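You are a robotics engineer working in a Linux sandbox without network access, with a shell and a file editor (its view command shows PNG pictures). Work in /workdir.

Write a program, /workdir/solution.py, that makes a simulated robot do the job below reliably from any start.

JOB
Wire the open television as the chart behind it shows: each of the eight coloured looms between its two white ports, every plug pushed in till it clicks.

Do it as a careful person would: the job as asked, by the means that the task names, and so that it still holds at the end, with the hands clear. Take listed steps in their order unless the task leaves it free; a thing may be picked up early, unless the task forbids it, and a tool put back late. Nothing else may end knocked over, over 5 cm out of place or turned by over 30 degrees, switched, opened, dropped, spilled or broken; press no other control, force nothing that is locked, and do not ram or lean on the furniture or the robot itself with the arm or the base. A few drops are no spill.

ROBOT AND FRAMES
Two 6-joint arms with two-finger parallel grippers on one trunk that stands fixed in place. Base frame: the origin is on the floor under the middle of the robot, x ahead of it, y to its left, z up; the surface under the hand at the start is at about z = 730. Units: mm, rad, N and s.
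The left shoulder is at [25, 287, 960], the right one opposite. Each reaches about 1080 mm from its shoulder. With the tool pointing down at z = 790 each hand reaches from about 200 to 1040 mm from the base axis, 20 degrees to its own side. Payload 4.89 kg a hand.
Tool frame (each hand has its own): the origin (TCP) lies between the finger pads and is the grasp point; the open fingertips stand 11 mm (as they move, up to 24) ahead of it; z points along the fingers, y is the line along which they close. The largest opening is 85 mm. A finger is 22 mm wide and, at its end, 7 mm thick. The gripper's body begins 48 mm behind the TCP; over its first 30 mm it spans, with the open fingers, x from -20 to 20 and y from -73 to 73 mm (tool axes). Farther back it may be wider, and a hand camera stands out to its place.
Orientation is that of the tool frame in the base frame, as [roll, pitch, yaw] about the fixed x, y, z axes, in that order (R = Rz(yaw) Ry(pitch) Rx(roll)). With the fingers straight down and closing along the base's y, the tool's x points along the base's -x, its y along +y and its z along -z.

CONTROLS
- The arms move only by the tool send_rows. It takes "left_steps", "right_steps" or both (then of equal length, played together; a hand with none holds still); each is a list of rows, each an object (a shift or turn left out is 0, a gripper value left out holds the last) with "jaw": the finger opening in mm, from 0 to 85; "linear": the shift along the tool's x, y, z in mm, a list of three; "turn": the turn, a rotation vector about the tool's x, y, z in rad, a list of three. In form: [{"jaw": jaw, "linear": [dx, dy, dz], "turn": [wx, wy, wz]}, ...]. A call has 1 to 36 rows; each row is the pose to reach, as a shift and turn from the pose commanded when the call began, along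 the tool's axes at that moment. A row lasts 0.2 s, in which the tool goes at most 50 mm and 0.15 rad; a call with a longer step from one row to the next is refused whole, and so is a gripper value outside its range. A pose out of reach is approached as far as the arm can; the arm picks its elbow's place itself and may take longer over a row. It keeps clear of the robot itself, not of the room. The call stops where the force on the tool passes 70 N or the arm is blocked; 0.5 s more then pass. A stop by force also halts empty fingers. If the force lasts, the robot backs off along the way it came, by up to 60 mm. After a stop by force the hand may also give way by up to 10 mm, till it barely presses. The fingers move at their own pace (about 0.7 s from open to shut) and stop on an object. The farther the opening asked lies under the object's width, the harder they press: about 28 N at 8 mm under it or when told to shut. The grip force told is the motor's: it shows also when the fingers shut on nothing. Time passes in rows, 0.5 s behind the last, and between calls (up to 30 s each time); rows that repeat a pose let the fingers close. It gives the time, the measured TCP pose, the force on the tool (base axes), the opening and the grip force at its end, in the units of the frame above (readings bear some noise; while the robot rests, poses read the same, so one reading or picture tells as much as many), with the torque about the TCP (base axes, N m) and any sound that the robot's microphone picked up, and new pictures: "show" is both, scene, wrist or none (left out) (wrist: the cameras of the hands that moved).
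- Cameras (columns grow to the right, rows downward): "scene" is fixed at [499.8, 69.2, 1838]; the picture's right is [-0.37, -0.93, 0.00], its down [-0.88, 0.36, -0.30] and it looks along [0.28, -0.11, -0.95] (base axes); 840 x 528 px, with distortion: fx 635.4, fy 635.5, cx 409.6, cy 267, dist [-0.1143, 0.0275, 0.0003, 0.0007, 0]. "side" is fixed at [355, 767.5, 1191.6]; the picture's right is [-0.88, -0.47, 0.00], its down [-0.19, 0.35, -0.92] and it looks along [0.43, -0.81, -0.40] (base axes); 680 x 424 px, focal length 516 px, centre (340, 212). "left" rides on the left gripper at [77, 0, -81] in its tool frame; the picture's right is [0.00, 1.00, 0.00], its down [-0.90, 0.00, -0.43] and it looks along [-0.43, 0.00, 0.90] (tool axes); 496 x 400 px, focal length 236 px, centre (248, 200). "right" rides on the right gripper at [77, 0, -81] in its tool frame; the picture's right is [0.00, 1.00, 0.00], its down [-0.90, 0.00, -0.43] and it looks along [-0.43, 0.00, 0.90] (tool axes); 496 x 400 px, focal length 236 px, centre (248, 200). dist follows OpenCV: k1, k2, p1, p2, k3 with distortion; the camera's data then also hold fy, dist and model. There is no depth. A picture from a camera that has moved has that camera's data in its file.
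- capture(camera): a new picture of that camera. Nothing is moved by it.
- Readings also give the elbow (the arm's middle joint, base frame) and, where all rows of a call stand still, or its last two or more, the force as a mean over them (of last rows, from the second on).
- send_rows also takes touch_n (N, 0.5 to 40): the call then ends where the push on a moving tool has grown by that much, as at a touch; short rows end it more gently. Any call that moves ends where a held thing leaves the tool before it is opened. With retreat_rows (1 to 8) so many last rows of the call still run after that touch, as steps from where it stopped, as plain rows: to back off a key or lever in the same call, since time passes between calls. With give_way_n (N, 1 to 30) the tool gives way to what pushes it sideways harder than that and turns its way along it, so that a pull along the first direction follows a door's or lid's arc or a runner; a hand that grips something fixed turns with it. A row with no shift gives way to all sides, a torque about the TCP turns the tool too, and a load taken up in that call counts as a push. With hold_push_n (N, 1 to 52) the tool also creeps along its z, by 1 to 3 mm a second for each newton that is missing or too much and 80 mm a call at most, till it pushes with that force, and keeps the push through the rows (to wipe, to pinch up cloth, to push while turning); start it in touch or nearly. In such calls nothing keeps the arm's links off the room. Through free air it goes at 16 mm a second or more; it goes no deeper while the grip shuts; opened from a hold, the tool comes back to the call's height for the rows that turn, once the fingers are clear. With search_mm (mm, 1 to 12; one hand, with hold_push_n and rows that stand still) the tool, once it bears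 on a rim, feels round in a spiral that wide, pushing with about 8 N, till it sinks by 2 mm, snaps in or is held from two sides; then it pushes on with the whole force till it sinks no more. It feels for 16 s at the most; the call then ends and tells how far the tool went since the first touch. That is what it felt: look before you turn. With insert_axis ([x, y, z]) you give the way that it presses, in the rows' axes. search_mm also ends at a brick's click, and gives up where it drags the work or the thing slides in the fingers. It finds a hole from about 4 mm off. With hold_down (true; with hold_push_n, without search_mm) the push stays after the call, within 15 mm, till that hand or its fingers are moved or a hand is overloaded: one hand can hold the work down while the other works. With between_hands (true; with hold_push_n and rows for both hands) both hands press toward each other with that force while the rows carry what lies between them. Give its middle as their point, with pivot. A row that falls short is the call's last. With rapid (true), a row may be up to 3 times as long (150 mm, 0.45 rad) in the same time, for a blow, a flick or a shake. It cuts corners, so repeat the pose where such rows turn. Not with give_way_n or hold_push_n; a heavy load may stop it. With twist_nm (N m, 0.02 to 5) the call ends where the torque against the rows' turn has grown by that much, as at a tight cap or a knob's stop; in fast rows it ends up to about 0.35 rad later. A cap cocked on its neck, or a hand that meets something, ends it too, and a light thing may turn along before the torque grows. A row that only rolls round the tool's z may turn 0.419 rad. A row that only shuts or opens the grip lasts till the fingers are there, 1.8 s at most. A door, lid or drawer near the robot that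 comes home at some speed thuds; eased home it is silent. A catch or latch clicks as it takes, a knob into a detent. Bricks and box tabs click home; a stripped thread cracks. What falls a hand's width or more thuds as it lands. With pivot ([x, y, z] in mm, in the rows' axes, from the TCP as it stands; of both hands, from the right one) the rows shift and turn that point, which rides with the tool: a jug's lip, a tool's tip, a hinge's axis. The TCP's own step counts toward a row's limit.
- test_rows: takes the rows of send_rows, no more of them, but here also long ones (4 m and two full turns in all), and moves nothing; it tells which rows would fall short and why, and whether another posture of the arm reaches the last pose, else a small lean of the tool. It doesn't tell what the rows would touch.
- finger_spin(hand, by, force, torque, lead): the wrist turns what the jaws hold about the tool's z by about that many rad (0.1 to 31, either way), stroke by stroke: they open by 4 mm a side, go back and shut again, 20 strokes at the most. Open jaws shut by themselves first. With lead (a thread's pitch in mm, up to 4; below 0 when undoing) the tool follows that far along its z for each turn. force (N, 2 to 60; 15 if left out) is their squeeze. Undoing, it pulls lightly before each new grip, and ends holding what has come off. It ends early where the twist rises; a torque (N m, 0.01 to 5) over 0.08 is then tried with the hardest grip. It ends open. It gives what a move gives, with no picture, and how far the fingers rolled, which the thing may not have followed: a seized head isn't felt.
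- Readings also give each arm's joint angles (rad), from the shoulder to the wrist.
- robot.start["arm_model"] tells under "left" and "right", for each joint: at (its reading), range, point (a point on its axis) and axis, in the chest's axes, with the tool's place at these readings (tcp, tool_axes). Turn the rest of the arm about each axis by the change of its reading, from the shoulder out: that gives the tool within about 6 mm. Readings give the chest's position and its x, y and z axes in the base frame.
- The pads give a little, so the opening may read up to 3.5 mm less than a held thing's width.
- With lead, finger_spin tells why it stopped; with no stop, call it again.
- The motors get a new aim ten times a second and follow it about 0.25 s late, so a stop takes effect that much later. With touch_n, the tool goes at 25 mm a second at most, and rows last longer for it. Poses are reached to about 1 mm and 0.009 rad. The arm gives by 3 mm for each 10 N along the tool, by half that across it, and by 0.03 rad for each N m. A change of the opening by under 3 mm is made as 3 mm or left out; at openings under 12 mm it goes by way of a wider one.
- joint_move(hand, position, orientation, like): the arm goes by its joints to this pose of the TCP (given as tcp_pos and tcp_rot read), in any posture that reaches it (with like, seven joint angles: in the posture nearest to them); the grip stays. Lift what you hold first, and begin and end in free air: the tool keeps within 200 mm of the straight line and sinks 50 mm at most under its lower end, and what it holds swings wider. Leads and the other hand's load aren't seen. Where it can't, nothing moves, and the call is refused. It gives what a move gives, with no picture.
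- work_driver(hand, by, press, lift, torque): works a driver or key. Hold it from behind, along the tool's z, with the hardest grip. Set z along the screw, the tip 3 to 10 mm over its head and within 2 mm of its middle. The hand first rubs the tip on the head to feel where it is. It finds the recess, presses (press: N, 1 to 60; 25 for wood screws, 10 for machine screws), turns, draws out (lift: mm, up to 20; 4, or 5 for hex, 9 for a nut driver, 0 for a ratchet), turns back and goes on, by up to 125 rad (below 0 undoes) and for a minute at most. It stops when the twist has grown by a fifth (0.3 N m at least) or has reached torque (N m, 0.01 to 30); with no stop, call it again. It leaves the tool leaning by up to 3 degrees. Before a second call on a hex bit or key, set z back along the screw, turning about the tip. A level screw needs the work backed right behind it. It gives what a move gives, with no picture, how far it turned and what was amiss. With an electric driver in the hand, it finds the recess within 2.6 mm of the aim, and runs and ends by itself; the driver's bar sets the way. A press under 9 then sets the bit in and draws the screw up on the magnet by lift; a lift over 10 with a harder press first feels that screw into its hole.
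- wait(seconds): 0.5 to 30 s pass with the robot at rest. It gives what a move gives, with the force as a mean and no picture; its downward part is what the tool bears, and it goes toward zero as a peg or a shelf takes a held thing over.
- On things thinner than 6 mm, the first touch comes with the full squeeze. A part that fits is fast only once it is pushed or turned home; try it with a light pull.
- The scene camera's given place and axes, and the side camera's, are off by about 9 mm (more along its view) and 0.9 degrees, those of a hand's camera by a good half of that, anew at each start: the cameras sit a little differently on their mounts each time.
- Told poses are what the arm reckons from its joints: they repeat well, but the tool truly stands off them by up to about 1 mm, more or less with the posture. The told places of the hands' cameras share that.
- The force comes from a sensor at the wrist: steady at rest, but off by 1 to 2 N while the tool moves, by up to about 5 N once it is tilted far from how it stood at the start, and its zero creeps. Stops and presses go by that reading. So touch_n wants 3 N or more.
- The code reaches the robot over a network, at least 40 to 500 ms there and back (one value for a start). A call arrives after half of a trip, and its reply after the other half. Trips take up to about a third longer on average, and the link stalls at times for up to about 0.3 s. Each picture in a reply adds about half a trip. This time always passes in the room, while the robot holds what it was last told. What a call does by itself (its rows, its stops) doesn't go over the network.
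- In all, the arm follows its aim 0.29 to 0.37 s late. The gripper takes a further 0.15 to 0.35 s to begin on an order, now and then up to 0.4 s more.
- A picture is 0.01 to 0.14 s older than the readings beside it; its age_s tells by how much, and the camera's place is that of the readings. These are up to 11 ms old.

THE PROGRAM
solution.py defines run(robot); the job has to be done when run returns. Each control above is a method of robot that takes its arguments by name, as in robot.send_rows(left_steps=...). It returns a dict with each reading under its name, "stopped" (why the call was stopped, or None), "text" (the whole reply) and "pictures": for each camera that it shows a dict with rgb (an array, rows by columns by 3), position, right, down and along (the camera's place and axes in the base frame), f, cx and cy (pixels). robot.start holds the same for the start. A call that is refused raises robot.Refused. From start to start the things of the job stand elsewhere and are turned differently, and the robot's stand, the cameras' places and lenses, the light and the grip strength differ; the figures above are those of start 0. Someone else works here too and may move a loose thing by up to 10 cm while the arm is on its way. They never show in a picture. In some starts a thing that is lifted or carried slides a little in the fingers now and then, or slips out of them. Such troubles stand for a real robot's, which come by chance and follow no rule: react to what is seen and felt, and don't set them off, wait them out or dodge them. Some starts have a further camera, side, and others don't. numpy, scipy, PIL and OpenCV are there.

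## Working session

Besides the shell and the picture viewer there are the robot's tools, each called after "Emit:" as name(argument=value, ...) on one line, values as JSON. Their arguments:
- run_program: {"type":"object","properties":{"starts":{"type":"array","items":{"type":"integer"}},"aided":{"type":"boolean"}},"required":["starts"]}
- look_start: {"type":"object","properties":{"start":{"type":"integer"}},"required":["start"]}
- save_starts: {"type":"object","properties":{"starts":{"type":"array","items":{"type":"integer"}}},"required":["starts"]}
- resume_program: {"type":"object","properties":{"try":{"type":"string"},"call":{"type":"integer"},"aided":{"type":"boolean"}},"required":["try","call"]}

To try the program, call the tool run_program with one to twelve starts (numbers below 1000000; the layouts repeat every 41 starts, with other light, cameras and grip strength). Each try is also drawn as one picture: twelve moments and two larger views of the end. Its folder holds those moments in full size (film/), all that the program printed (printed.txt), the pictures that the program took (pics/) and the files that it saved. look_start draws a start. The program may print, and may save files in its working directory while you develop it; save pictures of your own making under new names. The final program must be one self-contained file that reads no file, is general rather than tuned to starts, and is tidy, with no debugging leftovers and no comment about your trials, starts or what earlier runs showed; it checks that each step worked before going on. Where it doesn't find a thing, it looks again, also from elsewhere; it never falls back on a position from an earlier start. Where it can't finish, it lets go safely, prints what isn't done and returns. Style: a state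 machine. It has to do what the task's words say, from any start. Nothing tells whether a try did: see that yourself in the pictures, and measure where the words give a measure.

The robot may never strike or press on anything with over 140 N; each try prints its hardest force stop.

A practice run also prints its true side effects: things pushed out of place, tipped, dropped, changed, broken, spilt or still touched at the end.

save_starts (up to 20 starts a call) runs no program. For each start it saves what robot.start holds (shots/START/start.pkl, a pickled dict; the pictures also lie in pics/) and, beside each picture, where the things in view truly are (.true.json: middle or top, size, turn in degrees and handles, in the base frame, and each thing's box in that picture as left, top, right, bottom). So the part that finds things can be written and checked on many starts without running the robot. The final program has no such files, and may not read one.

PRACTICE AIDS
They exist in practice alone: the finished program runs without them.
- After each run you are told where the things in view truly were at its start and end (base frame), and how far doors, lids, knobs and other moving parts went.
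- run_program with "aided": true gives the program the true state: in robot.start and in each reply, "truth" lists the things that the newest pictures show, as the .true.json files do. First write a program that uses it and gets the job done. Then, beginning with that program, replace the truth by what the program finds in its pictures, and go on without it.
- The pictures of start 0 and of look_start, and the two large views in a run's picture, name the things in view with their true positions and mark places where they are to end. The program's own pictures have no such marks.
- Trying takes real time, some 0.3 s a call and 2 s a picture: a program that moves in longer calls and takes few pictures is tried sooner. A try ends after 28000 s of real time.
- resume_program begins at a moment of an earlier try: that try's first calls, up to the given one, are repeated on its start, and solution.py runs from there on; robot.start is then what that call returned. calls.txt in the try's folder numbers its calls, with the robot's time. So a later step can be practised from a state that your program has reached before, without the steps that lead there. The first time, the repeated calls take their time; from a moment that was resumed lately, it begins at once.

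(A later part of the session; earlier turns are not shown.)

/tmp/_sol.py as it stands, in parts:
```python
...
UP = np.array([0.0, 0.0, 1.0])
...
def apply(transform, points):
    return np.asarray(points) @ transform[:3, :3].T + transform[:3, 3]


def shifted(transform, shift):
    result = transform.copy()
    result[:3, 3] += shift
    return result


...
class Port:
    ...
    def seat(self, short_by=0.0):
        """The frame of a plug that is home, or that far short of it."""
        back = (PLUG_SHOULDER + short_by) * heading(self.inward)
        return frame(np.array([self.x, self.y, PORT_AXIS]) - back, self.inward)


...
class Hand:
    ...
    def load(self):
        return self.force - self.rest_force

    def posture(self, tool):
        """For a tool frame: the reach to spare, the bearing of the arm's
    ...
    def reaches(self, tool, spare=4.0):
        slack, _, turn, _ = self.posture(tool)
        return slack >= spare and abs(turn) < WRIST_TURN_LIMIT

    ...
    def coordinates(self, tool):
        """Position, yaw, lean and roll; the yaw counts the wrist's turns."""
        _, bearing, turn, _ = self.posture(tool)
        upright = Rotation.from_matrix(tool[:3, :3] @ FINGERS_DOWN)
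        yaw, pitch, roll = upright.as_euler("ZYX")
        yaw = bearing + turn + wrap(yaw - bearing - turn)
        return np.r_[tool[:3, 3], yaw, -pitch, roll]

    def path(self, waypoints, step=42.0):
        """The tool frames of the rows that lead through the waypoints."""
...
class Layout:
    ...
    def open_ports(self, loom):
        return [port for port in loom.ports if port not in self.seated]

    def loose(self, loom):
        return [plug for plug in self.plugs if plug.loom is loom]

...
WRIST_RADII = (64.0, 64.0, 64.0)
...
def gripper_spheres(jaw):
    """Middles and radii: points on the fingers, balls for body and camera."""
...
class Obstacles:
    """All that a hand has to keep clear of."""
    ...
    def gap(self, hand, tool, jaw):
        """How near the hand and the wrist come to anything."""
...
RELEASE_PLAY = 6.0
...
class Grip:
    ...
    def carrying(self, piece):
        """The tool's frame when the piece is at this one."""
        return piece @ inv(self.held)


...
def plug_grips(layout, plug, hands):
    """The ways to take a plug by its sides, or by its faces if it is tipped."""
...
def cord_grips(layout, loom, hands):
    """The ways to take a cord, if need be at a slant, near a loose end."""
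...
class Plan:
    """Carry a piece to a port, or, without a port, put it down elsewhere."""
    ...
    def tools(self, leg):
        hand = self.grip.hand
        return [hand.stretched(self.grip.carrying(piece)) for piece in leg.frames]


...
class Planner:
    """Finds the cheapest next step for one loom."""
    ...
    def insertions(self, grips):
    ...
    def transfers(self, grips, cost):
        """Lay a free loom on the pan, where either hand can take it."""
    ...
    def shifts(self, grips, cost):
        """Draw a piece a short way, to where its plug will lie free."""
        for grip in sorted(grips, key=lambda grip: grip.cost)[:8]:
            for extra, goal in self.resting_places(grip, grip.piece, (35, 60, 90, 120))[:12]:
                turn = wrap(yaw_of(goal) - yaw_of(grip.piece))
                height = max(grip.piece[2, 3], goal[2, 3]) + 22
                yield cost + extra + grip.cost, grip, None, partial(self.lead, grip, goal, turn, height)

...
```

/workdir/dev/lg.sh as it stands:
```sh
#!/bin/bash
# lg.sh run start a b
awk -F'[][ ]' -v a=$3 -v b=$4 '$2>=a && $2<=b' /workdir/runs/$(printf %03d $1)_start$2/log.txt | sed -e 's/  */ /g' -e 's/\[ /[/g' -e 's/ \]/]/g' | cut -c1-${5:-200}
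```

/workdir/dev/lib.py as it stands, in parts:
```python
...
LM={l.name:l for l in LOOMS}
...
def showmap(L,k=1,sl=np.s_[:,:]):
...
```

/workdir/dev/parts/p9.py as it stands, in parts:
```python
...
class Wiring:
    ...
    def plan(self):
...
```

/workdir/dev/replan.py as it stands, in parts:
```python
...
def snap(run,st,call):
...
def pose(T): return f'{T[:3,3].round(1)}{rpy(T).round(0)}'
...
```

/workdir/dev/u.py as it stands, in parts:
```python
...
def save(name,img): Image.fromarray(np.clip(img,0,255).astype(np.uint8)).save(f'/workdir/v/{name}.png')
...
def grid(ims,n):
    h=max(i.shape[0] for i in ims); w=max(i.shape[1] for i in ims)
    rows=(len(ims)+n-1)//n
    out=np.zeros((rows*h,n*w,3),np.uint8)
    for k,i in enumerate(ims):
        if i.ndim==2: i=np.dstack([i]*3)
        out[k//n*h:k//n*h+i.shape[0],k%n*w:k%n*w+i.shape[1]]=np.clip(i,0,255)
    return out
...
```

```bash
cd /workdir/dev; cat > t1.py <<'E'
from replan import *
ims=[]
for st,c in ((25,483),(31,403),(35,385)):
    fs=sorted(glob.glob(f'/workdir/runs/015_start{st}/s*PLAN.pk')); c=int(fs[-1].split('/s0')[-1][:3])
    w=snap(15,st,c); ims.append(showmap(w.layout,2))
    print(st,c,[(p.loom.name,pose(p.frame),round(p.score,2)) for p in w.layout.plugs])
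save('vs',grid(ims,1))
E
python t1.py
```

```text
25 483 [('purple', '[ 158.4 -235.6  735. ][1. 0. 0.]', np.float64(1.27)), ('purple', '[ -10.5 -232.7  735. ][176.  -0.  -0.]', np.float64(1.03))]
31 475 [('yellow', '[-100.9 -438.8  735. ][-176.    0.    0.]', np.float64(1.75)), ('yellow', '[  67.7 -428.1  735. ][ 3. -0. -0.]', np.float64(1.72))]
35 458 [('green', '[160.3 237.6 735. ][-1.  0. -0.]', np.float64(1.59)), ('green', '[-104.8  237.1  735. ][-177.    0.    0.]', np.float64(1.52))]
```

View /workdir/v/vs.png

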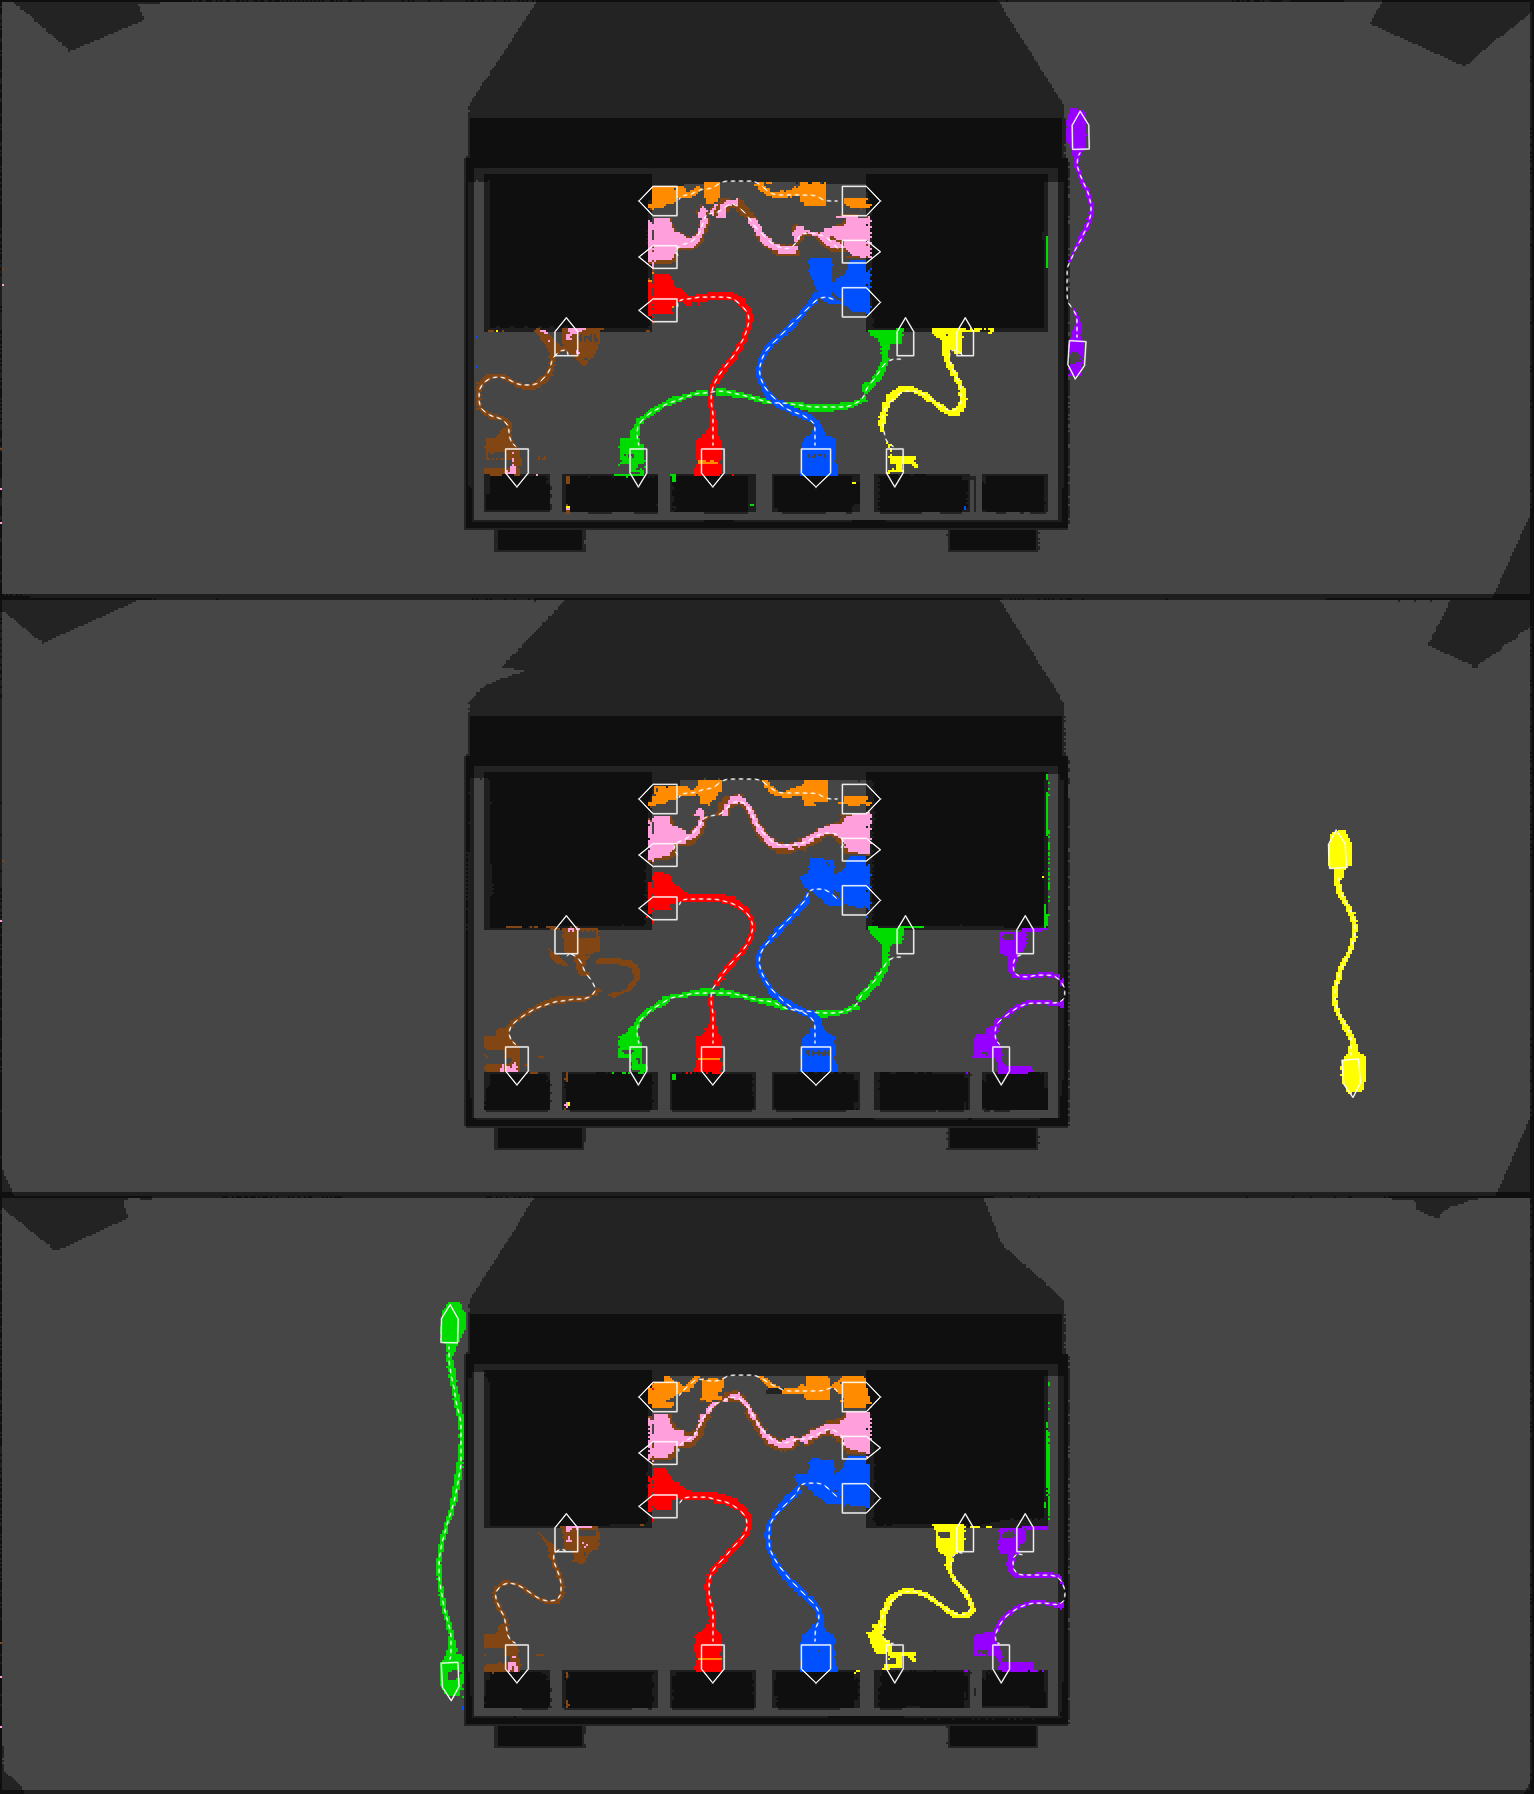

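```bash
cd /workdir/dev; cat > why.py <<'E'
from replan import *
def which(ob,hand,tool,jaw):
    middles,radii=gripper_spheres(round(jaw)); n=len(middles)
    middles=np.vstack([apply(tool,middles),hand.posture(tool)[3]])
    local=ob.inverses[:,:3,:3]@middles.T+ob.inverses[:,:3,3:]
    g=np.sqrt((np.maximum(np.abs(local)-ob.halves[...,None],0)**2).sum(axis=1))-np.r_[radii,WRIST_RADII]
    b,i=np.unravel_index(g.argmin(),g.shape)
    return f"gap{g.min():.1f} {'finger' if i<n-5 else ('body1','body2','body3','cam1','cam2','w1','w2','w3')[i-n+5]}@{middles[i].round()} box{inv(ob.inverses[b])[:3,3].round()}"
def whynot(P,plan):
    grip,hand=plan.grip,plan.grip.hand; tools=[shifted(grip.tool,10*UP)]
    for k,leg in enumerate(plan.legs):
        for tool in plan.tools(leg):
            turn=hand.coordinates(tool)[3]-hand.coordinates(tools[-1])[3]
            if not hand.reaches(tool,-70 if leg.hanging else 0): return f'reach leg{k} slack{hand.posture(tool)[0]:.0f} turn{hand.posture(tool)[2]:.2f}'
            if abs(turn)>2.2 and not leg.hanging: return f'unwind leg{k}'
            tools.append(tool)
    ob=Obstacles(P.layout,grip.plug)
    for t in hand.path(tools,25):
        if ob.gap(hand,t,grip.width)<0.2: return 'hits '+which(ob,hand,t,grip.width)+f' at {t[:3,3].round()}'
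    return 'OK'
def gd(g): return f"{g.hand.side[0]} {'plug' if g.plug else 'cord'} {pose(g.piece)} tool{np.degrees(g.hand.coordinates(g.tool)[3:]).round()} z{g.tool[2,3]:.0f} jaw{g.jaw:.0f} c{g.cost:.1f}"
if __name__=='__main__':
    run,st,c=map(int,sys.argv[1:4]); w=snap(run,st,c); loom=LM[sys.argv[4]]; P=Planner(w.layout,loom,w.failures); N=int(sys.argv[5]) if len(sys.argv)>5 else 5
    G=[g for p in w.layout.loose(loom) for g in plug_grips(w.layout,p,w.hands)]; C=list(cord_grips(w.layout,loom,w.hands))
    print('plug grips',len(G),'cord grips',len(C))
    for g in sorted(G,key=lambda g:g.cost)[:N]+sorted(C,key=lambda g:g.cost)[:N]: print('  ',gd(g))
    for name,opts in (('ins',P.insertions(G)),('transfer',P.transfers(G,0)),('shift',P.shifts(G+C,0))):
        opts=sorted(opts,key=lambda o:o[0]); print(name,len(opts)); R=[]
        for cost,g,port,legs in opts[:400]:
            pl=Plan(g,legs(),port,cost); R.append(whynot(P,pl))
            if len(R)<=N or (R[-1]=='OK' and R.count('OK')==1): print('   %.1f'%cost,gd(g),port and port.name,R[-1])
        print('   ',Counter(r.split(' ')[0]+(r.split(' ')[2].split('@')[0] if r[0]=='h' else r.split(' ')[1] if r!='OK' else '') for r in R))
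E
python why.py 15 25 483 purple; python why.py 15 31 475 yellow; python why.py 15 35 458 green
```

```text
plug grips 0 cord grips 0
ins 0
    Counter()
transfer 0
    Counter()
shift 0
    Counter()
plug grips 26 cord grips 24
   r plug [  67.7 -428.1  735. ][ 3. -0.  0.] tool[ 3.  0. -6.] z756 jaw26 c0.3
   r plug [  67.7 -428.1  735. ][ 3. -0.  0.] tool[-177.   -0.    6.] z756 jaw26 c0.3
   r plug [  67.7 -428.1  735. ][ 3. -0.  0.] tool[  2. -10.  -6.] z757 jaw26 c0.5
   r plug [  67.7 -428.1  735. ][ 3. -0.  0.] tool[-178.   10.    6.] z757 jaw26 c0.5
   r plug [-100.9 -438.8  735. ][-176.    0.    0.] tool[-177.   10.    6.] z757 jaw26 c0.9
   r cord [  33.5 -432.3  732. ][24.  0.  0.] tool[ 24. -17.   0.] z756 jaw13 c0.9
   r cord [  33.5 -432.3  732. ][24.  0.  0.] tool[-156.   17.    0.] z756 jaw13 c0.9
   r cord [ -53.5 -429.2  732. ][-157.    0.    0.] tool[-157.   17.    0.] z756 jaw13 c1.1
   r cord [ -53.5 -429.2  732. ][-157.    0.    0.] tool[ 23. -17.   0.] z756 jaw13 c1.1
   r cord [ -65.5 -435.7  732. ][-155.    0.    0.] tool[ 25. -32.   0.] z757 jaw13 c1.8
ins 232
   1.9 r plug [  67.7 -428.1  735. ][ 3. -0.  0.] tool[ 3.  0. -6.] z756 jaw26 c0.3 SPK R unwind leg2
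   1.9 r plug [  67.7 -428.1  735. ][ 3. -0.  0.] tool[-177.   -0.    6.] z756 jaw26 c0.3 SPK R reach leg1 slack146 turn-3.08
   2.1 r plug [  67.7 -428.1  735. ][ 3. -0.  0.] tool[  2. -10.  -6.] z757 jaw26 c0.5 SPK R unwind leg2
   2.1 r plug [  67.7 -428.1  735. ][ 3. -0.  0.] tool[-178.   10.    6.] z757 jaw26 c0.5 SPK R reach leg1 slack98 turn-3.08
   2.2 r plug [  67.7 -428.1  735. ][ 3. -0.  0.] tool[ 3.  0. -6.] z756 jaw26 c0.3 SPK R unwind leg2
    Counter({'reachleg1': 112, 'hitsw3': 96, 'unwindleg2': 24})
transfer 0
    Counter()
shift 96
   1.1 r plug [  67.7 -428.1  735. ][ 3. -0.  0.] tool[ 3.  0. -6.] z756 jaw26 c0.3 None hits gap-12.5 w3@[ -71. -533. 1010.] box[   0. -742. 1250.] at [  59. -429.  768.]
   1.1 r plug [  67.7 -428.1  735. ][ 3. -0.  0.] tool[-177.   -0.    6.] z756 jaw26 c0.3 None hits gap-12.5 w3@[ -71. -533. 1010.] box[   0. -742. 1250.] at [  59. -429.  768.]
   1.2 r plug [  67.7 -428.1  735. ][ 3. -0.  0.] tool[ 3.  0. -6.] z756 jaw26 c0.3 None hits gap-12.5 w3@[ -71. -533. 1010.] box[   0. -742. 1250.] at [  59. -429.  768.]
   1.2 r plug [  67.7 -428.1  735. ][ 3. -0.  0.] tool[-177.   -0.    6.] z756 jaw26 c0.3 None reach leg0 slack89 turn-2.98
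   1.3 r plug [  67.7 -428.1  735. ][ 3. -0.  0.] tool[  2. -10.  -6.] z757 jaw26 c0.5 None hits gap-12.5 w3@[ -25. -533. 1024.] box[   0. -742. 1250.] at [  62. -428.  769.]
    Counter({'hitsw3': 82, 'unwindleg0': 12, 'reachleg0': 2})
plug grips 0 cord grips 0
ins 0
    Counter()
transfer 0
    Counter()
shift 0
    Counter()
```

```bash
cd /workdir/dev; ./lg.sh 15 10 322 345 230; grep -n "blocked" /workdir/runs/01[1-5]*/log.txt | cut -c1-220; sed -n '335,338p' /workdir/runs/015_start10/calls.txt | cut -c1-600
```

```text
[322 820s] view 94 r [1. 0. 890.]
[324 824s] view 95 r [20. -400. 880.]
[326 827s] view 96 r [20. -290. 880.]
[326 827s] plugs red[-13. 258.]1.6 yellow[118. -396.]1.9 yellow[-35. -330.]1.8
[326 827s] PLAN 12 
[326 827s] plan yellow r plug [117.6 -395.9 735.][-38.7 -0. 0.] tool[141. -0. 0.] jaw26 b0.70 gc0.0 -> SPK R lay-136 c0.5
[326 827s] INSPECT 12 
[328 831s] view 97 r [60. -349. 804.]
[330 834s] view 98 r [107. -387. 790.]
[330 834s] measured ('[116.6 -396.2 737.3][-38.5 6.6 -0.8]', 1.69, '')
[330 834s] plan yellow r plug [116.6 -396.2 737.3][-38.5 6.6 0.] tool[141. 7. 0.] jaw26 b0.78 gc0.2 -> SPK R lay-136 c0.7
[330 834s] GRASP 12 
[331 837s] r 4 [112.2 -392.2 797.7] [141.1 6.4 -0.1] F [-0.5 0.3 -1.] jaw 25.6 
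[332 839s] r 3 touch6 [111.4 -391.9 767.6] [141.5 6.7 0.2] F [-0.2 0.5 -0.1] jaw 25.6 
[333 841s] r 2 touch4 [111.3 -391.9 757.2] [141.5 6.8 0.2] F [-0.1 0.3 -0.6] jaw 25.6 
[334 843s] r 4 [111.4 -391.9 757.6] [141.5 6.3 -0.1] F [0.1 0.4 0.] jaw 12.8 
[335 843s] view 99 r [111. -392. 758.]
[335 843s] held 0.5 [0.09 -0. -0.03 0.03 -0.64 0.71] 0.38 
[335 843s] held 3 [2.91 -0.05 1.87 -1.49 -10.3 0.35] 0.55 
[335 843s] CARRY 12 
[336 846s] r 22 [112.2 -388.9 766.9] [141.6 12.7 -0.9] F [-0.5 -0.1 -1.3] jaw 12.8 the arm was blocked (forearm on something outside)
[336 846s] !! 336:CARRY>PUT_DOWN(yellow)
[336 846s] PUT_DOWN 12 
[337 850s] r 8 touch8 [87.5 -345.3 758.4] [141.5 10. -1.3] F [-0.9 0.4 1.6] jaw 12.8 
[337 850s] RELEASE 12 
[338 852s] r 4 [87.5 -345.4 757.3] [141.5 10. -1.3] F [-0.4 0. -0.3] jaw 18.8 
[339 854s] r 3 [86.8 -346.2 801.8] [141.5 10. -1.3] F [-0.5 -0.2 -1.1] jaw 18.8 
[339 854s] SURVEY 12 ['pan', 'right']
[341 859s] view 100 r [-1. -0. 891.]
[343 863s] view 101 r [19. -400. 880.]
[345 866s] view 102 r [20. -290. 880.]
[345 866s] plugs red[-13. 258.]1.6 yellow[94. -347.]1.6 yellow[-67. -307.]1.6
[345 866s] PLAN 12 
[345 866s] plan yellow r plug [94. -347.3 735.][-29.2 -0. 0.] tool[-29. 0. 0.] jaw26 b0.70 gc0.0 -> MAIN lay-100 c1.6
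[345 866s] INSPECT 12 
/workdir/runs/013_start23/log.txt:622:[407 905s]     r 9  [ -45.7 -452.5  874.8] [-17.5  19.2  -0.4] F [-0.3 -0.7 -0.4] jaw 13.3  the arm was blocked; the commanded pose is now the
/workdir/runs/015_start10/log.txt:490:[336 846s]     r 22  [ 112.2 -388.9  766.9] [141.6  12.7  -0.9] F [-0.5 -0.1 -1.3] jaw 12.8  the arm was blocked (forearm on something outside)
335 843.5 s capture
336 845.7 s send_rows
337 850.3 s send_rows
338 852.4 s send_rows
```

```bash
cd /workdir/dev; python - <<'E'
from lib import *
s=load(10); m=s['arm_model']['right']
for k in ('at','point','axis','tcp'): print(k,np.array(m[k]))
print(s['right_elbow'],s['chest position'])
E
```

```text
at [-0.032  0.151  0.     1.644  1.796  1.571 -0.032]
point [[  60.  -420.     0. ]
 [  64.4 -282.1    0. ]
 [  64.4 -282.1    0. ]
 [ 124.3 -415.1  420.1]
 [ 506.3 -427.2  332.7]
 [ 510.3 -300.3  332.7]
 [ 610.3 -303.5  232.8]]
axis [[ 0.     0.     1.   ]
 [ 0.032  1.     0.   ]
 [ 0.     0.     0.   ]
 [ 0.032  1.     0.   ]
 [-0.032 -1.     0.   ]
 [-1.     0.032 -0.001]
 [ 0.001 -0.    -1.   ]]
tcp [ 610.4 -303.6   90.7]
[124.0, -415.0, 1380.0] [-0.2, -0.1, 960.2]
```

```bash
cd /workdir/dev; grep -n "plan red\|!!" /workdir/runs/015_start38/log.txt | cut -c1-200 | head -30; ls /workdir/runs/015_start38/*PLAN.pk | xargs -n1 basename | tr '\n' ' '
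```

```text
105:[92 231s] !! 92:shift(purple)
164:[134 336s] !! 134:shift(purple)
268:[200 519s] !! 200:INSERT>ALIGN(brown)
421:[298 754s]     plan red l cord [-91.  255.9 732. ][-174.2    0.     0. ] tool[-174.   -0.    0.] jaw13 b0.00 gc0.7 -> [-91. 291.] lay-174 c5.9
425:[304 769s]     plan red l cord [-89.5 255.9 732. ][-174.2    0.     0. ] tool[-174.   -0.    0.] jaw13 b0.00 gc0.7 -> [-89. 291.] lay-174 c5.9
433:[309 784s] !! 309:shift(red)
443:[320 808s]     plan red r plug [-149.4  292.2  735. ][172.8   0.    0. ] tool[173. -19.   0.] jaw35 b0.52 gc0.6 -> MAIN lay-34 c2.4
448:[326 821s]     plan red r plug [-148.7  292.3  735.6][172.1   1.8   0. ] tool[172. -21.   0.] jaw35 b0.56 gc0.6 -> MAIN lay-34 c2.4
480:[348 885s]     plan red l plug [-25.2  49.2 765. ][150.3   0.    0. ] tool[-30.   0.   0.] jaw35 b0.47 gc0.5 -> [-28. -41.] lay150 c8.8
485:[352 892s]     plan red l plug [-24.3  50.3 765.9][152.6   7.5   0. ] tool[-27.   8.   0.] jaw35 b0.54 gc0.4 -> [-26. -10.] lay153 c8.5
496:[358 907s] !! 358:shift(red)
504:[363 920s]     plan red l plug [-35.4  -5.1 765. ][179.4  -0.    0. ] tool[-181.    0.    0.] jaw35 b0.70 gc0.0 -> [-19. -36.] lay179 c9.5
509:[369 934s]     plan red l plug [-35.4  -5.1 765.2][179.8   1.3   0. ] tool[-180.   -1.    0.] jaw35 b0.70 gc0.0 -> [-19. -36.] lay180 c9.5
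520:[375 948s] !! 375:shift(red)
528:[381 962s]     plan red l plug [-26.9 -32.3 765. ][-157.6   -0.     0. ] tool[-158.    0.    0.] jaw35 b0.70 gc0.0 -> [  8. -32.] lay-158 c11.8
533:[386 975s]     plan red l plug [-26.9 -32.  765.8][-157.4    1.5    0. ] tool[-157.   -1.    0.] jaw35 b0.78 gc0.0 -> [  8. -32.] lay-157 c11.8
544:[392 988s] !! 392:shift(red)
552:[397 1001s]     plan red r plug [ -9.1 -19.7 765. ][-156.1    0.     0. ] tool[-156.   -0.    0.] jaw35 b0.70 gc0.0 -> [-27. -49.] lay-156 c13.2
557:[401 1010s]     plan red r plug [ -9.5 -19.3 765.1][-155.6    1.2   -0. ] tool[-156.   -1.   -0.] jaw35 b0.70 gc0.0 -> [-28. -49.] lay-156 c13.1
568:[407 1024s] !! 407:shift(red)
576:[411 1032s]     plan red r plug [-27.2 -49.2 765. ][-156.3   -0.     0. ] tool[24. -0.  0.] jaw35 b0.70 gc0.0 -> [-10. -19.] lay-156 c15.7
581:[415 1038s]     plan red r plug [-27.2 -49.1 765.6][-155.9    2.4    0. ] tool[-156.   -2.    0.] jaw35 b0.70 gc0.0 -> [ -9. -19.] lay-156 c15.7
593:[422 1056s] !! 422:shift(red)
601:[426 1065s]     plan red l plug [-10.7 -18.1 765. ][-157.8   -0.     0. ] tool[-158.    0.    0.] jaw35 b0.70 gc0.0 -> [-29. -48.] lay-158 c17.5
606:[431 1077s]     plan red l plug [-10.9 -17.9 765.5][-157.2    1.6    0. ] tool[-157.   -2.    0.] jaw35 b0.70 gc0.0 -> [-29. -48.] lay-157 c17.1
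617:[437 1091s] !! 437:shift(red)
625:[442 1104s]     plan red r plug [-27.  -48.4 765. ][-157.3   -0.     0. ] tool[23. -0.  0.] jaw35 b0.70 gc0.0 -> [-27. -13.] lay-157 c19.7
630:[446 1109s]     plan red r plug [-26.8 -48.4 764.8][-156.6    2.5    0. ] tool[23.  3.  0.] jaw35 b0.70 gc0.0 -> [-26. -13.] lay-157 c19.5
641:[452 1122s] !! 452:shift(red)
649:[456 1128s]     plan red l plug [-25.  -13.3 765. ][-168.3   -0.     0. ] tool[-168.    0.    0.] jaw35 b0.70 gc0.0 -> [-26. -48.] lay-168 c21.1
s0037_PLAN.pk s0064_PLAN.pk s0083_PLAN.pk s0100_PLAN.pk s0125_PLAN.pk s0138_PLAN.pk s0156_PLAN.pk s0184_PLAN.pk s0210_PLAN.pk s0234_PLAN.pk s0252_PLAN.pk s0279_PLAN.pk s0298_PLAN.pk s0320_PLAN.pk s0348_PLAN.pk s0363_PLAN.pk s0381_PLAN.pk s0397_PLAN.pk s0411_PLAN.pk s0426_PLAN.pk s0442_PLAN.pk s0456_PLAN.pk s0474_PLAN.pk s0488_PLAN.pk s0505_PLAN.pk s0519_PLAN.pk s0535_PLAN.pk s0549_PLAN.pk s0565_PLAN.pk s0579_PLAN.pk s0595_PLAN.pk s0609_PLAN.pk s0623_PLAN.pk s0648_PLAN.pk s0668_PLAN.pk s0692_PLAN.pk s0712_PLAN.pk 
```

```bash
cd /workdir/dev; python why.py 15 38 363 red 8; python - <<'E'
from why import *
w=snap(15,38,363); L=w.layout; loom=LM['red']; P=Planner(L,loom,[]); print([ (p.name,p.x) for p in L.seated if p.x>20])
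G=[g for p in L.loose(loom) for g in plug_grips(L,p,w.hands)]
port=L.open_ports(loom)[0]
for g in G:
    t=g.carrying(port.seat(1.5)); print(gd(g),'| slack %.0f turn %.2f'%(g.hand.posture(t)[0],g.hand.posture(t)[2]),which(P.obstacles,g.hand,t,g.width+RELEASE_PLAY))
E
```

```text
plug grips 26 cord grips 31
   l plug [-35.4  -5.1 765. ][179.  -0.   0.] tool[-181.    0.    0.] z785 jaw35 c0.0
   l plug [-35.4  -5.1 765. ][179.  -0.   0.] tool[-1. -0.  0.] z785 jaw35 c0.0
   r plug [-35.4  -5.1 765. ][179.  -0.   0.] tool[179.   0.   0.] z785 jaw35 c0.0
   r plug [-35.4  -5.1 765. ][179.  -0.   0.] tool[-1. -0.  0.] z785 jaw35 c0.0
   l plug [-35.4  -5.1 765. ][179.  -0.   0.] tool[-181.  -10.    0.] z787 jaw35 c0.2
   l plug [-35.4  -5.1 765. ][179.  -0.   0.] tool[-1. 10. -0.] z787 jaw35 c0.2
   r plug [-35.4  -5.1 765. ][179.  -0.   0.] tool[179. -10.   0.] z787 jaw35 c0.2
   r plug [-35.4  -5.1 765. ][179.  -0.   0.] tool[-1. 10. -0.] z787 jaw35 c0.2
   r cord [ 47.    6.3 762. ][154.   0.   0.] tool[154.  -0.   0.] z784 jaw13 c1.0
   r cord [ 47.    6.3 762. ][154.   0.   0.] tool[-26.  -0.   0.] z784 jaw13 c1.0
   r cord [ 59.   -1.7 762. ][143.   0.   0.] tool[143.  -0.   0.] z784 jaw13 c1.2
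   r cord [ 59.   -1.7 762. ][143.   0.   0.] tool[-37.  -0.   0.] z784 jaw13 c1.2
   r cord [ 71.  -10.7 762. ][144.   0.   0.] tool[144.  -0.   0.] z784 jaw13 c1.4
   r cord [ 71.  -10.7 762. ][144.   0.   0.] tool[-36.  -0.   0.] z784 jaw13 c1.4
   l cord [ 35.  10. 762.][168.   0.   0.] tool[-192.  -17.    0.] z786 jaw13 c1.5
   l cord [ 35.  10. 762.][168.   0.   0.] tool[-12.  17.  -0.] z786 jaw13 c1.5
ins 3
   3.0 l plug [-35.4  -5.1 765. ][179.  -0.   0.] tool[-181.  -39.    0.] z787 jaw35 c3.0 POWER reach leg0 slack145 turn3.01
   3.2 l plug [-35.4  -5.1 765. ][179.  -0.   0.] tool[-181.  -39.    0.] z787 jaw35 c3.0 POWER reach leg0 slack145 turn3.01
   7.0 l plug [-35.4  -5.1 765. ][179.  -0.   0.] tool[-181.  -39.    0.] z787 jaw35 c3.0 POWER reach leg0 slack-4 turn-0.54
    Counter({'reachleg0': 3})
transfer 0
    Counter()
shift 96
   0.5 l plug [-35.4  -5.1 765. ][179.  -0.   0.] tool[-181.    0.    0.] z785 jaw35 c0.0 None OK
   0.5 l plug [-35.4  -5.1 765. ][179.  -0.   0.] tool[-1. -0.  0.] z785 jaw35 c0.0 None OK
   0.5 r plug [-35.4  -5.1 765. ][179.  -0.   0.] tool[179.   0.   0.] z785 jaw35 c0.0 None OK
   0.5 r plug [-35.4  -5.1 765. ][179.  -0.   0.] tool[-1. -0.  0.] z785 jaw35 c0.0 None OK
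   0.7 l plug [-35.4  -5.1 765. ][179.  -0.   0.] tool[-181.  -10.    0.] z787 jaw35 c0.2 None OK
   0.7 l plug [-35.4  -5.1 765. ][179.  -0.   0.] tool[-1. 10. -0.] z787 jaw35 c0.2 None OK
   0.7 r plug [-35.4  -5.1 765. ][179.  -0.   0.] tool[179. -10.   0.] z787 jaw35 c0.2 None OK
   0.7 r plug [-35.4  -5.1 765. ][179.  -0.   0.] tool[-1. 10. -0.] z787 jaw35 c0.2 None OK
    Counter({'OK': 82, 'unwindleg0': 12, 'reachleg0': 2})
[('POWER', 25), ('MAIN', 107)]
l plug [-35.4  -5.1 765. ][179.  -0.   0.] tool[-181.    0.    0.] z785 jaw35 c0.0 | slack -51 turn 1.87 gap5.0 finger@[121.  80. 770.] box[107.  90. 774.]
l plug [-35.4  -5.1 765. ][179.  -0.   0.] tool[-1. -0.  0.] z785 jaw35 c0.0 | slack -51 turn -1.27 gap5.0 finger@[ 93.  80. 770.] box[107.  90. 774.]
l plug [-35.4  -5.1 765. ][179.  -0.   0.] tool[-183.   10.   12.] z789 jaw35 c10.5 | slack -72 turn 1.92 gap5.1 finger@[121.  80. 777.] box[107.  90. 774.]
l plug [-35.4  -5.1 765. ][179.  -0.   0.] tool[ -3. -10. -12.] z789 jaw35 c10.5 | slack -72 turn -1.22 gap5.1 finger@[ 93.  80. 777.] box[107.  90. 774.]
l plug [-35.4  -5.1 765. ][179.  -0.   0.] tool[-181.  -10.    0.] z787 jaw35 c0.2 | slack -33 turn 1.83 gap5.3 finger@[121.  80. 779.] box[107.  90. 774.]
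l plug [-35.4  -5.1 765. ][179.  -0.   0.] tool[-1. 10. -0.] z787 jaw35 c0.2 | slack -33 turn -1.31 gap5.3 finger@[ 93.  80. 779.] box[107.  90. 774.]
l plug [-35.4  -5.1 765. ][179.  -0.   0.] tool[-181.  -19.    0.] z787 jaw35 c0.6 | slack -18 turn 1.80 gap5.8 finger@[ 93.  79. 778.] box[107.  90. 774.]
l plug [-35.4  -5.1 765. ][179.  -0.   0.] tool[-1. 19. -0.] z787 jaw35 c0.6 | slack -18 turn -1.34 gap5.8 finger@[ 93.  79. 778.] box[107.  90. 774.]
l plug [-35.4  -5.1 765. ][179.  -0.   0.] tool[-181.  -30.    0.] z787 jaw35 c1.6 | slack -2 turn 1.77 gap5.6 finger@[ 93.  81. 783.] box[107.  90. 774.]
l plug [-35.4  -5.1 765. ][179.  -0.   0.] tool[-1. 30. -0.] z787 jaw35 c1.6 | slack -2 turn -1.37 gap1.0 cam1@[107. 193. 835.] box[ 78. 159. 784.]
l plug [-35.4  -5.1 765. ][179.  -0.   0.] tool[-181.  -39.    0.] z787 jaw35 c3.0 | slack 9 turn 1.74 gap4.9 finger@[ 93.  81. 782.] box[107.  90. 774.]
l plug [-35.4  -5.1 765. ][179.  -0.   0.] tool[-1. 39. -0.] z787 jaw35 c3.0 | slack 9 turn -1.40 gap-18.8 cam1@[107. 200. 815.] box[ 78. 159. 784.]
r plug [-35.4  -5.1 765. ][179.  -0.   0.] tool[179.   0.   0.] z785 jaw35 c0.0 | slack -55 turn 1.26 gap5.0 finger@[121.  80. 770.] box[107.  90. 774.]
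r plug [-35.4  -5.1 765. ][179.  -0.   0.] tool[-1. -0.  0.] z785 jaw35 c0.0 | slack -55 turn -1.88 gap5.0 finger@[ 93.  80. 770.] box[107.  90. 774.]
r plug [-35.4  -5.1 765. ][179.  -0.   0.] tool[179.  10.   0.] z787 jaw35 c0.2 | slack -36 turn 1.30 gap5.1 finger@[121.  80. 774.] box[107.  90. 774.]
r plug [-35.4  -5.1 765. ][179.  -0.   0.] tool[ -1. -10.   0.] z787 jaw35 c0.2 | slack -36 turn -1.84 gap5.1 finger@[ 93.  80. 774.] box[107.  90. 774.]
r plug [-35.4  -5.1 765. ][179.  -0.   0.] tool[179. -10.   0.] z787 jaw35 c0.2 | slack -75 turn 1.21 gap5.3 finger@[121.  80. 779.] box[107.  90. 774.]
r plug [-35.4  -5.1 765. ][179.  -0.   0.] tool[-1. 10. -0.] z787 jaw35 c0.2 | slack -75 turn -1.93 gap5.3 finger@[ 93.  80. 779.] box[107.  90. 774.]
r plug [-35.4  -5.1 765. ][179.  -0.   0.] tool[179.  19.   0.] z787 jaw35 c1.4 | slack -19 turn 1.33 gap5.1 finger@[121.  80. 777.] box[107.  90. 774.]
r plug [-35.4  -5.1 765. ][179.  -0.   0.] tool[ -1. -19.   0.] z787 jaw35 c1.4 | slack -19 turn -1.81 gap5.1 finger@[ 93.  80. 777.] box[107.  90. 774.]
r plug [-35.4  -5.1 765. ][179.  -0.   0.] tool[179. -19.   0.] z787 jaw35 c0.6 | slack -95 turn 1.16 gap5.8 finger@[ 93.  79. 778.] box[107.  90. 774.]
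r plug [-35.4  -5.1 765. ][179.  -0.   0.] tool[-1. 19. -0.] z787 jaw35 c0.6 | slack -95 turn -1.98 gap5.8 finger@[ 93.  79. 778.] box[107.  90. 774.]
r plug [-35.4  -5.1 765. ][179.  -0.   0.] tool[179. -30.   0.] z787 jaw35 c1.6 | slack -119 turn 1.08 gap5.6 finger@[ 93.  81. 783.] box[107.  90. 774.]
r plug [-35.4  -5.1 765. ][179.  -0.   0.] tool[-1. 30. -0.] z787 jaw35 c1.6 | slack -119 turn -2.06 gap1.0 cam1@[107. 193. 835.] box[ 78. 159. 784.]
r plug [-35.4  -5.1 765. ][179.  -0.   0.] tool[179. -39.   0.] z787 jaw35 c3.0 | slack -140 turn 1.00 gap4.9 finger@[ 93.  81. 782.] box[107.  90. 774.]
r plug [-35.4  -5.1 765. ][179.  -0.   0.] tool[-1. 39. -0.] z787 jaw35 c3.0 | slack -140 turn -2.14 gap-18.8 cam1@[107. 200. 815.] box[ 78. 159. 784.]
```

```bash
cd /workdir/dev; python why.py 15 38 348 red 3 | grep -v cord; for s in 31 9 11 12 15; do grep "plan red" /workdir/runs/015_start$s/log.txt | awk 'NR%2==0' | sed -e 's/  */ /g' | cut -c1-200; echo; done
```

```text
   l plug [-25.2  49.2 765. ][150.   0.   0.] tool[-30.   0.   0.] z788 jaw35 c0.5
   r plug [-25.2  49.2 765. ][150.   0.   0.] tool[150.  -0.   0.] z788 jaw35 c0.5
   r plug [-25.2  49.2 765. ][150.   0.   0.] tool[-30.   0.   0.] z788 jaw35 c0.5
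ins 0
    Counter()
transfer 0
    Counter()
shift 96
   1.8 l plug [-25.2  49.2 765. ][150.   0.   0.] tool[-30.   0.   0.] z788 jaw35 c0.5 None OK
   1.8 r plug [-25.2  49.2 765. ][150.   0.   0.] tool[150.  -0.   0.] z788 jaw35 c0.5 None OK
   1.8 r plug [-25.2  49.2 765. ][150.   0.   0.] tool[-30.   0.   0.] z788 jaw35 c0.5 None OK
    Counter({'OK': 91, 'reachleg0': 4, 'hitscam1': 1})
[183 439s] plan red l plug [118.1 284.1 735.3][-56.6 -1.6 0. ] tool[-57. 2. 0.] jaw35 b0.62 gc0.0 -> [-35. -60.] lay-90 c4.3
[251 614s] plan red r plug [-34.9 127. 765.2][95. -0.3 0. ] tool[-85. -42. 0.] jaw35 b0.34 gc2.3 -> POWER lay34 c3.4
[278 691s] plan red r plug [-11.3 -41. 765.3][-163.3 4.7 0. ] tool[17. 24. 0.] jaw35 b0.54 gc0.6 -> MAIN lay-163 c0.6

[43 83s] plan red r plug [-89.3 297.4 734.6][-176.4 -1.3 0. ] tool[184. -8. 0.] jaw35 b0.57 gc0.2 -> MAIN lay-34 c0.4
[75 174s] plan red l plug [-13.5 57.5 766.1][158.4 -0.4 0. ] tool[-22. -0. 0.] jaw35 b0.78 gc0.0 -> [-15. 23.] lay158 c5.4
[92 212s] plan red l plug [-18.5 24.1 765.3][-177.6 0.7 0. ] tool[-178. -1. 0.] jaw35 b0.70 gc0.0 -> [-37. -6.] lay-178 c7.1
[108 243s] plan red r plug [-36. -5.6 765.7][-172.4 1.9 0. ] tool[8. 2. 0.] jaw35 b0.78 gc0.0 -> [-37. -41.] lay-172 c9.1
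[122 269s] plan red r plug [-38.1 -39.9 765.9][-156.4 1.3 0. ] tool[-156. -1. 0.] jaw35 b0.78 gc0.0 -> [-39. -75.] lay-156 c11.1
[136 295s] plan red r plug [-38.9 -73.6 765.2][-149.1 1.5 -0. ] tool[ 31. -28. 0.] jaw35 b0.23 gc3.4 -> POWER lay-149 c3.4
[169 383s] plan red r cord [107. 41.1 762. ][-177.9 0. 0. ] tool[182. -17. 0.] jaw13 b0.00 gc1.1 -> [54. 12.] lay-178 c14.3
[183 414s] plan red r plug [ 22.4 40.4 767.7][123.9 18.2 0. ] tool[124. 12. 0.] jaw35 b0.58 gc1.5 -> POWER lay124 c1.5

[286 690s] plan red r plug [ 37.1 263.7 734.8][-156.2 2.2 0. ] tool[26. 21. -6.] jaw35 b0.32 gc2.4 -> MAIN lay-34 c4.3
[312 764s] plan red r plug [-27.9 53. 767.3][147.7 3.8 0. ] tool[148. 15. 0.] jaw35 b0.32 gc2.1 -> POWER lay148 c2.1

[628 1669s] plan red l cord [ 27.5 268. 732. ][-139.4 0. 0. ] tool[-139. -0. 0.] jaw13 b0.00 gc0.3 -> [ -2. 286.] lay-139 c5.5
[648 1717s] plan red r plug [-35.3 268.1 736.3][-155.1 2.8 0. ] tool[25. 3. -0.] jaw35 b0.78 gc0.0 -> MAIN lay-34 c3.2
[681 1801s] plan red r plug [-34.7 43. 767.7][165. 10.4 0. ] tool[165. 9. 0.] jaw35 b0.57 gc1.2 -> POWER lay165 c1.2

[306 751s] plan red l cord [107. 254.8 732. ][168.7 0. 0. ] tool[-11. 32. -0.] jaw13 b0.00 gc2.7 -> [ 56. 286.] lay169 c7.9
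[324 786s] plan red l cord [ 95. 256. 732.][179. 0. 0.] tool[156. -32. 0.] jaw22 b0.00 gc4.1 -> [ 44. 287.] lay179 c9.4
[344 841s] plan red l cord [ 80. 257.4 732. ][-175. 0. 0.] tool[-18. 32. -0.] jaw22 b0.00 gc2.6 -> [ 50. 275.] lay-175 c7.7
[364 887s] plan red r plug [ -5.8 291.7 735.2][155.3 0.2 0. ] tool[152. -30. -7.] jaw35 b0.32 gc2.3 -> MAIN lay-34 c4.0
[390 959s] plan red l plug [-21.9 57.7 766.1][145.4 9.8 0. ] tool[-35. 10. 0.] jaw35 b0.54 gc0.4 -> [ 20. -22.] lay145 c9.4
[405 994s] plan red r cord [ 41.7 -3.5 762. ][-115.5 0. 0. ] tool[-116. -0. 0.] jaw13 b0.00 gc0.5 -> [ 71. -22.] lay-116 c9.6
[419 1023s] plan red r plug [ 15. -26.4 766.9][173.1 11.4 0. ] tool[176. 18. -6.] jaw35 b0.48 gc1.9 -> POWER lay173 c1.9
```

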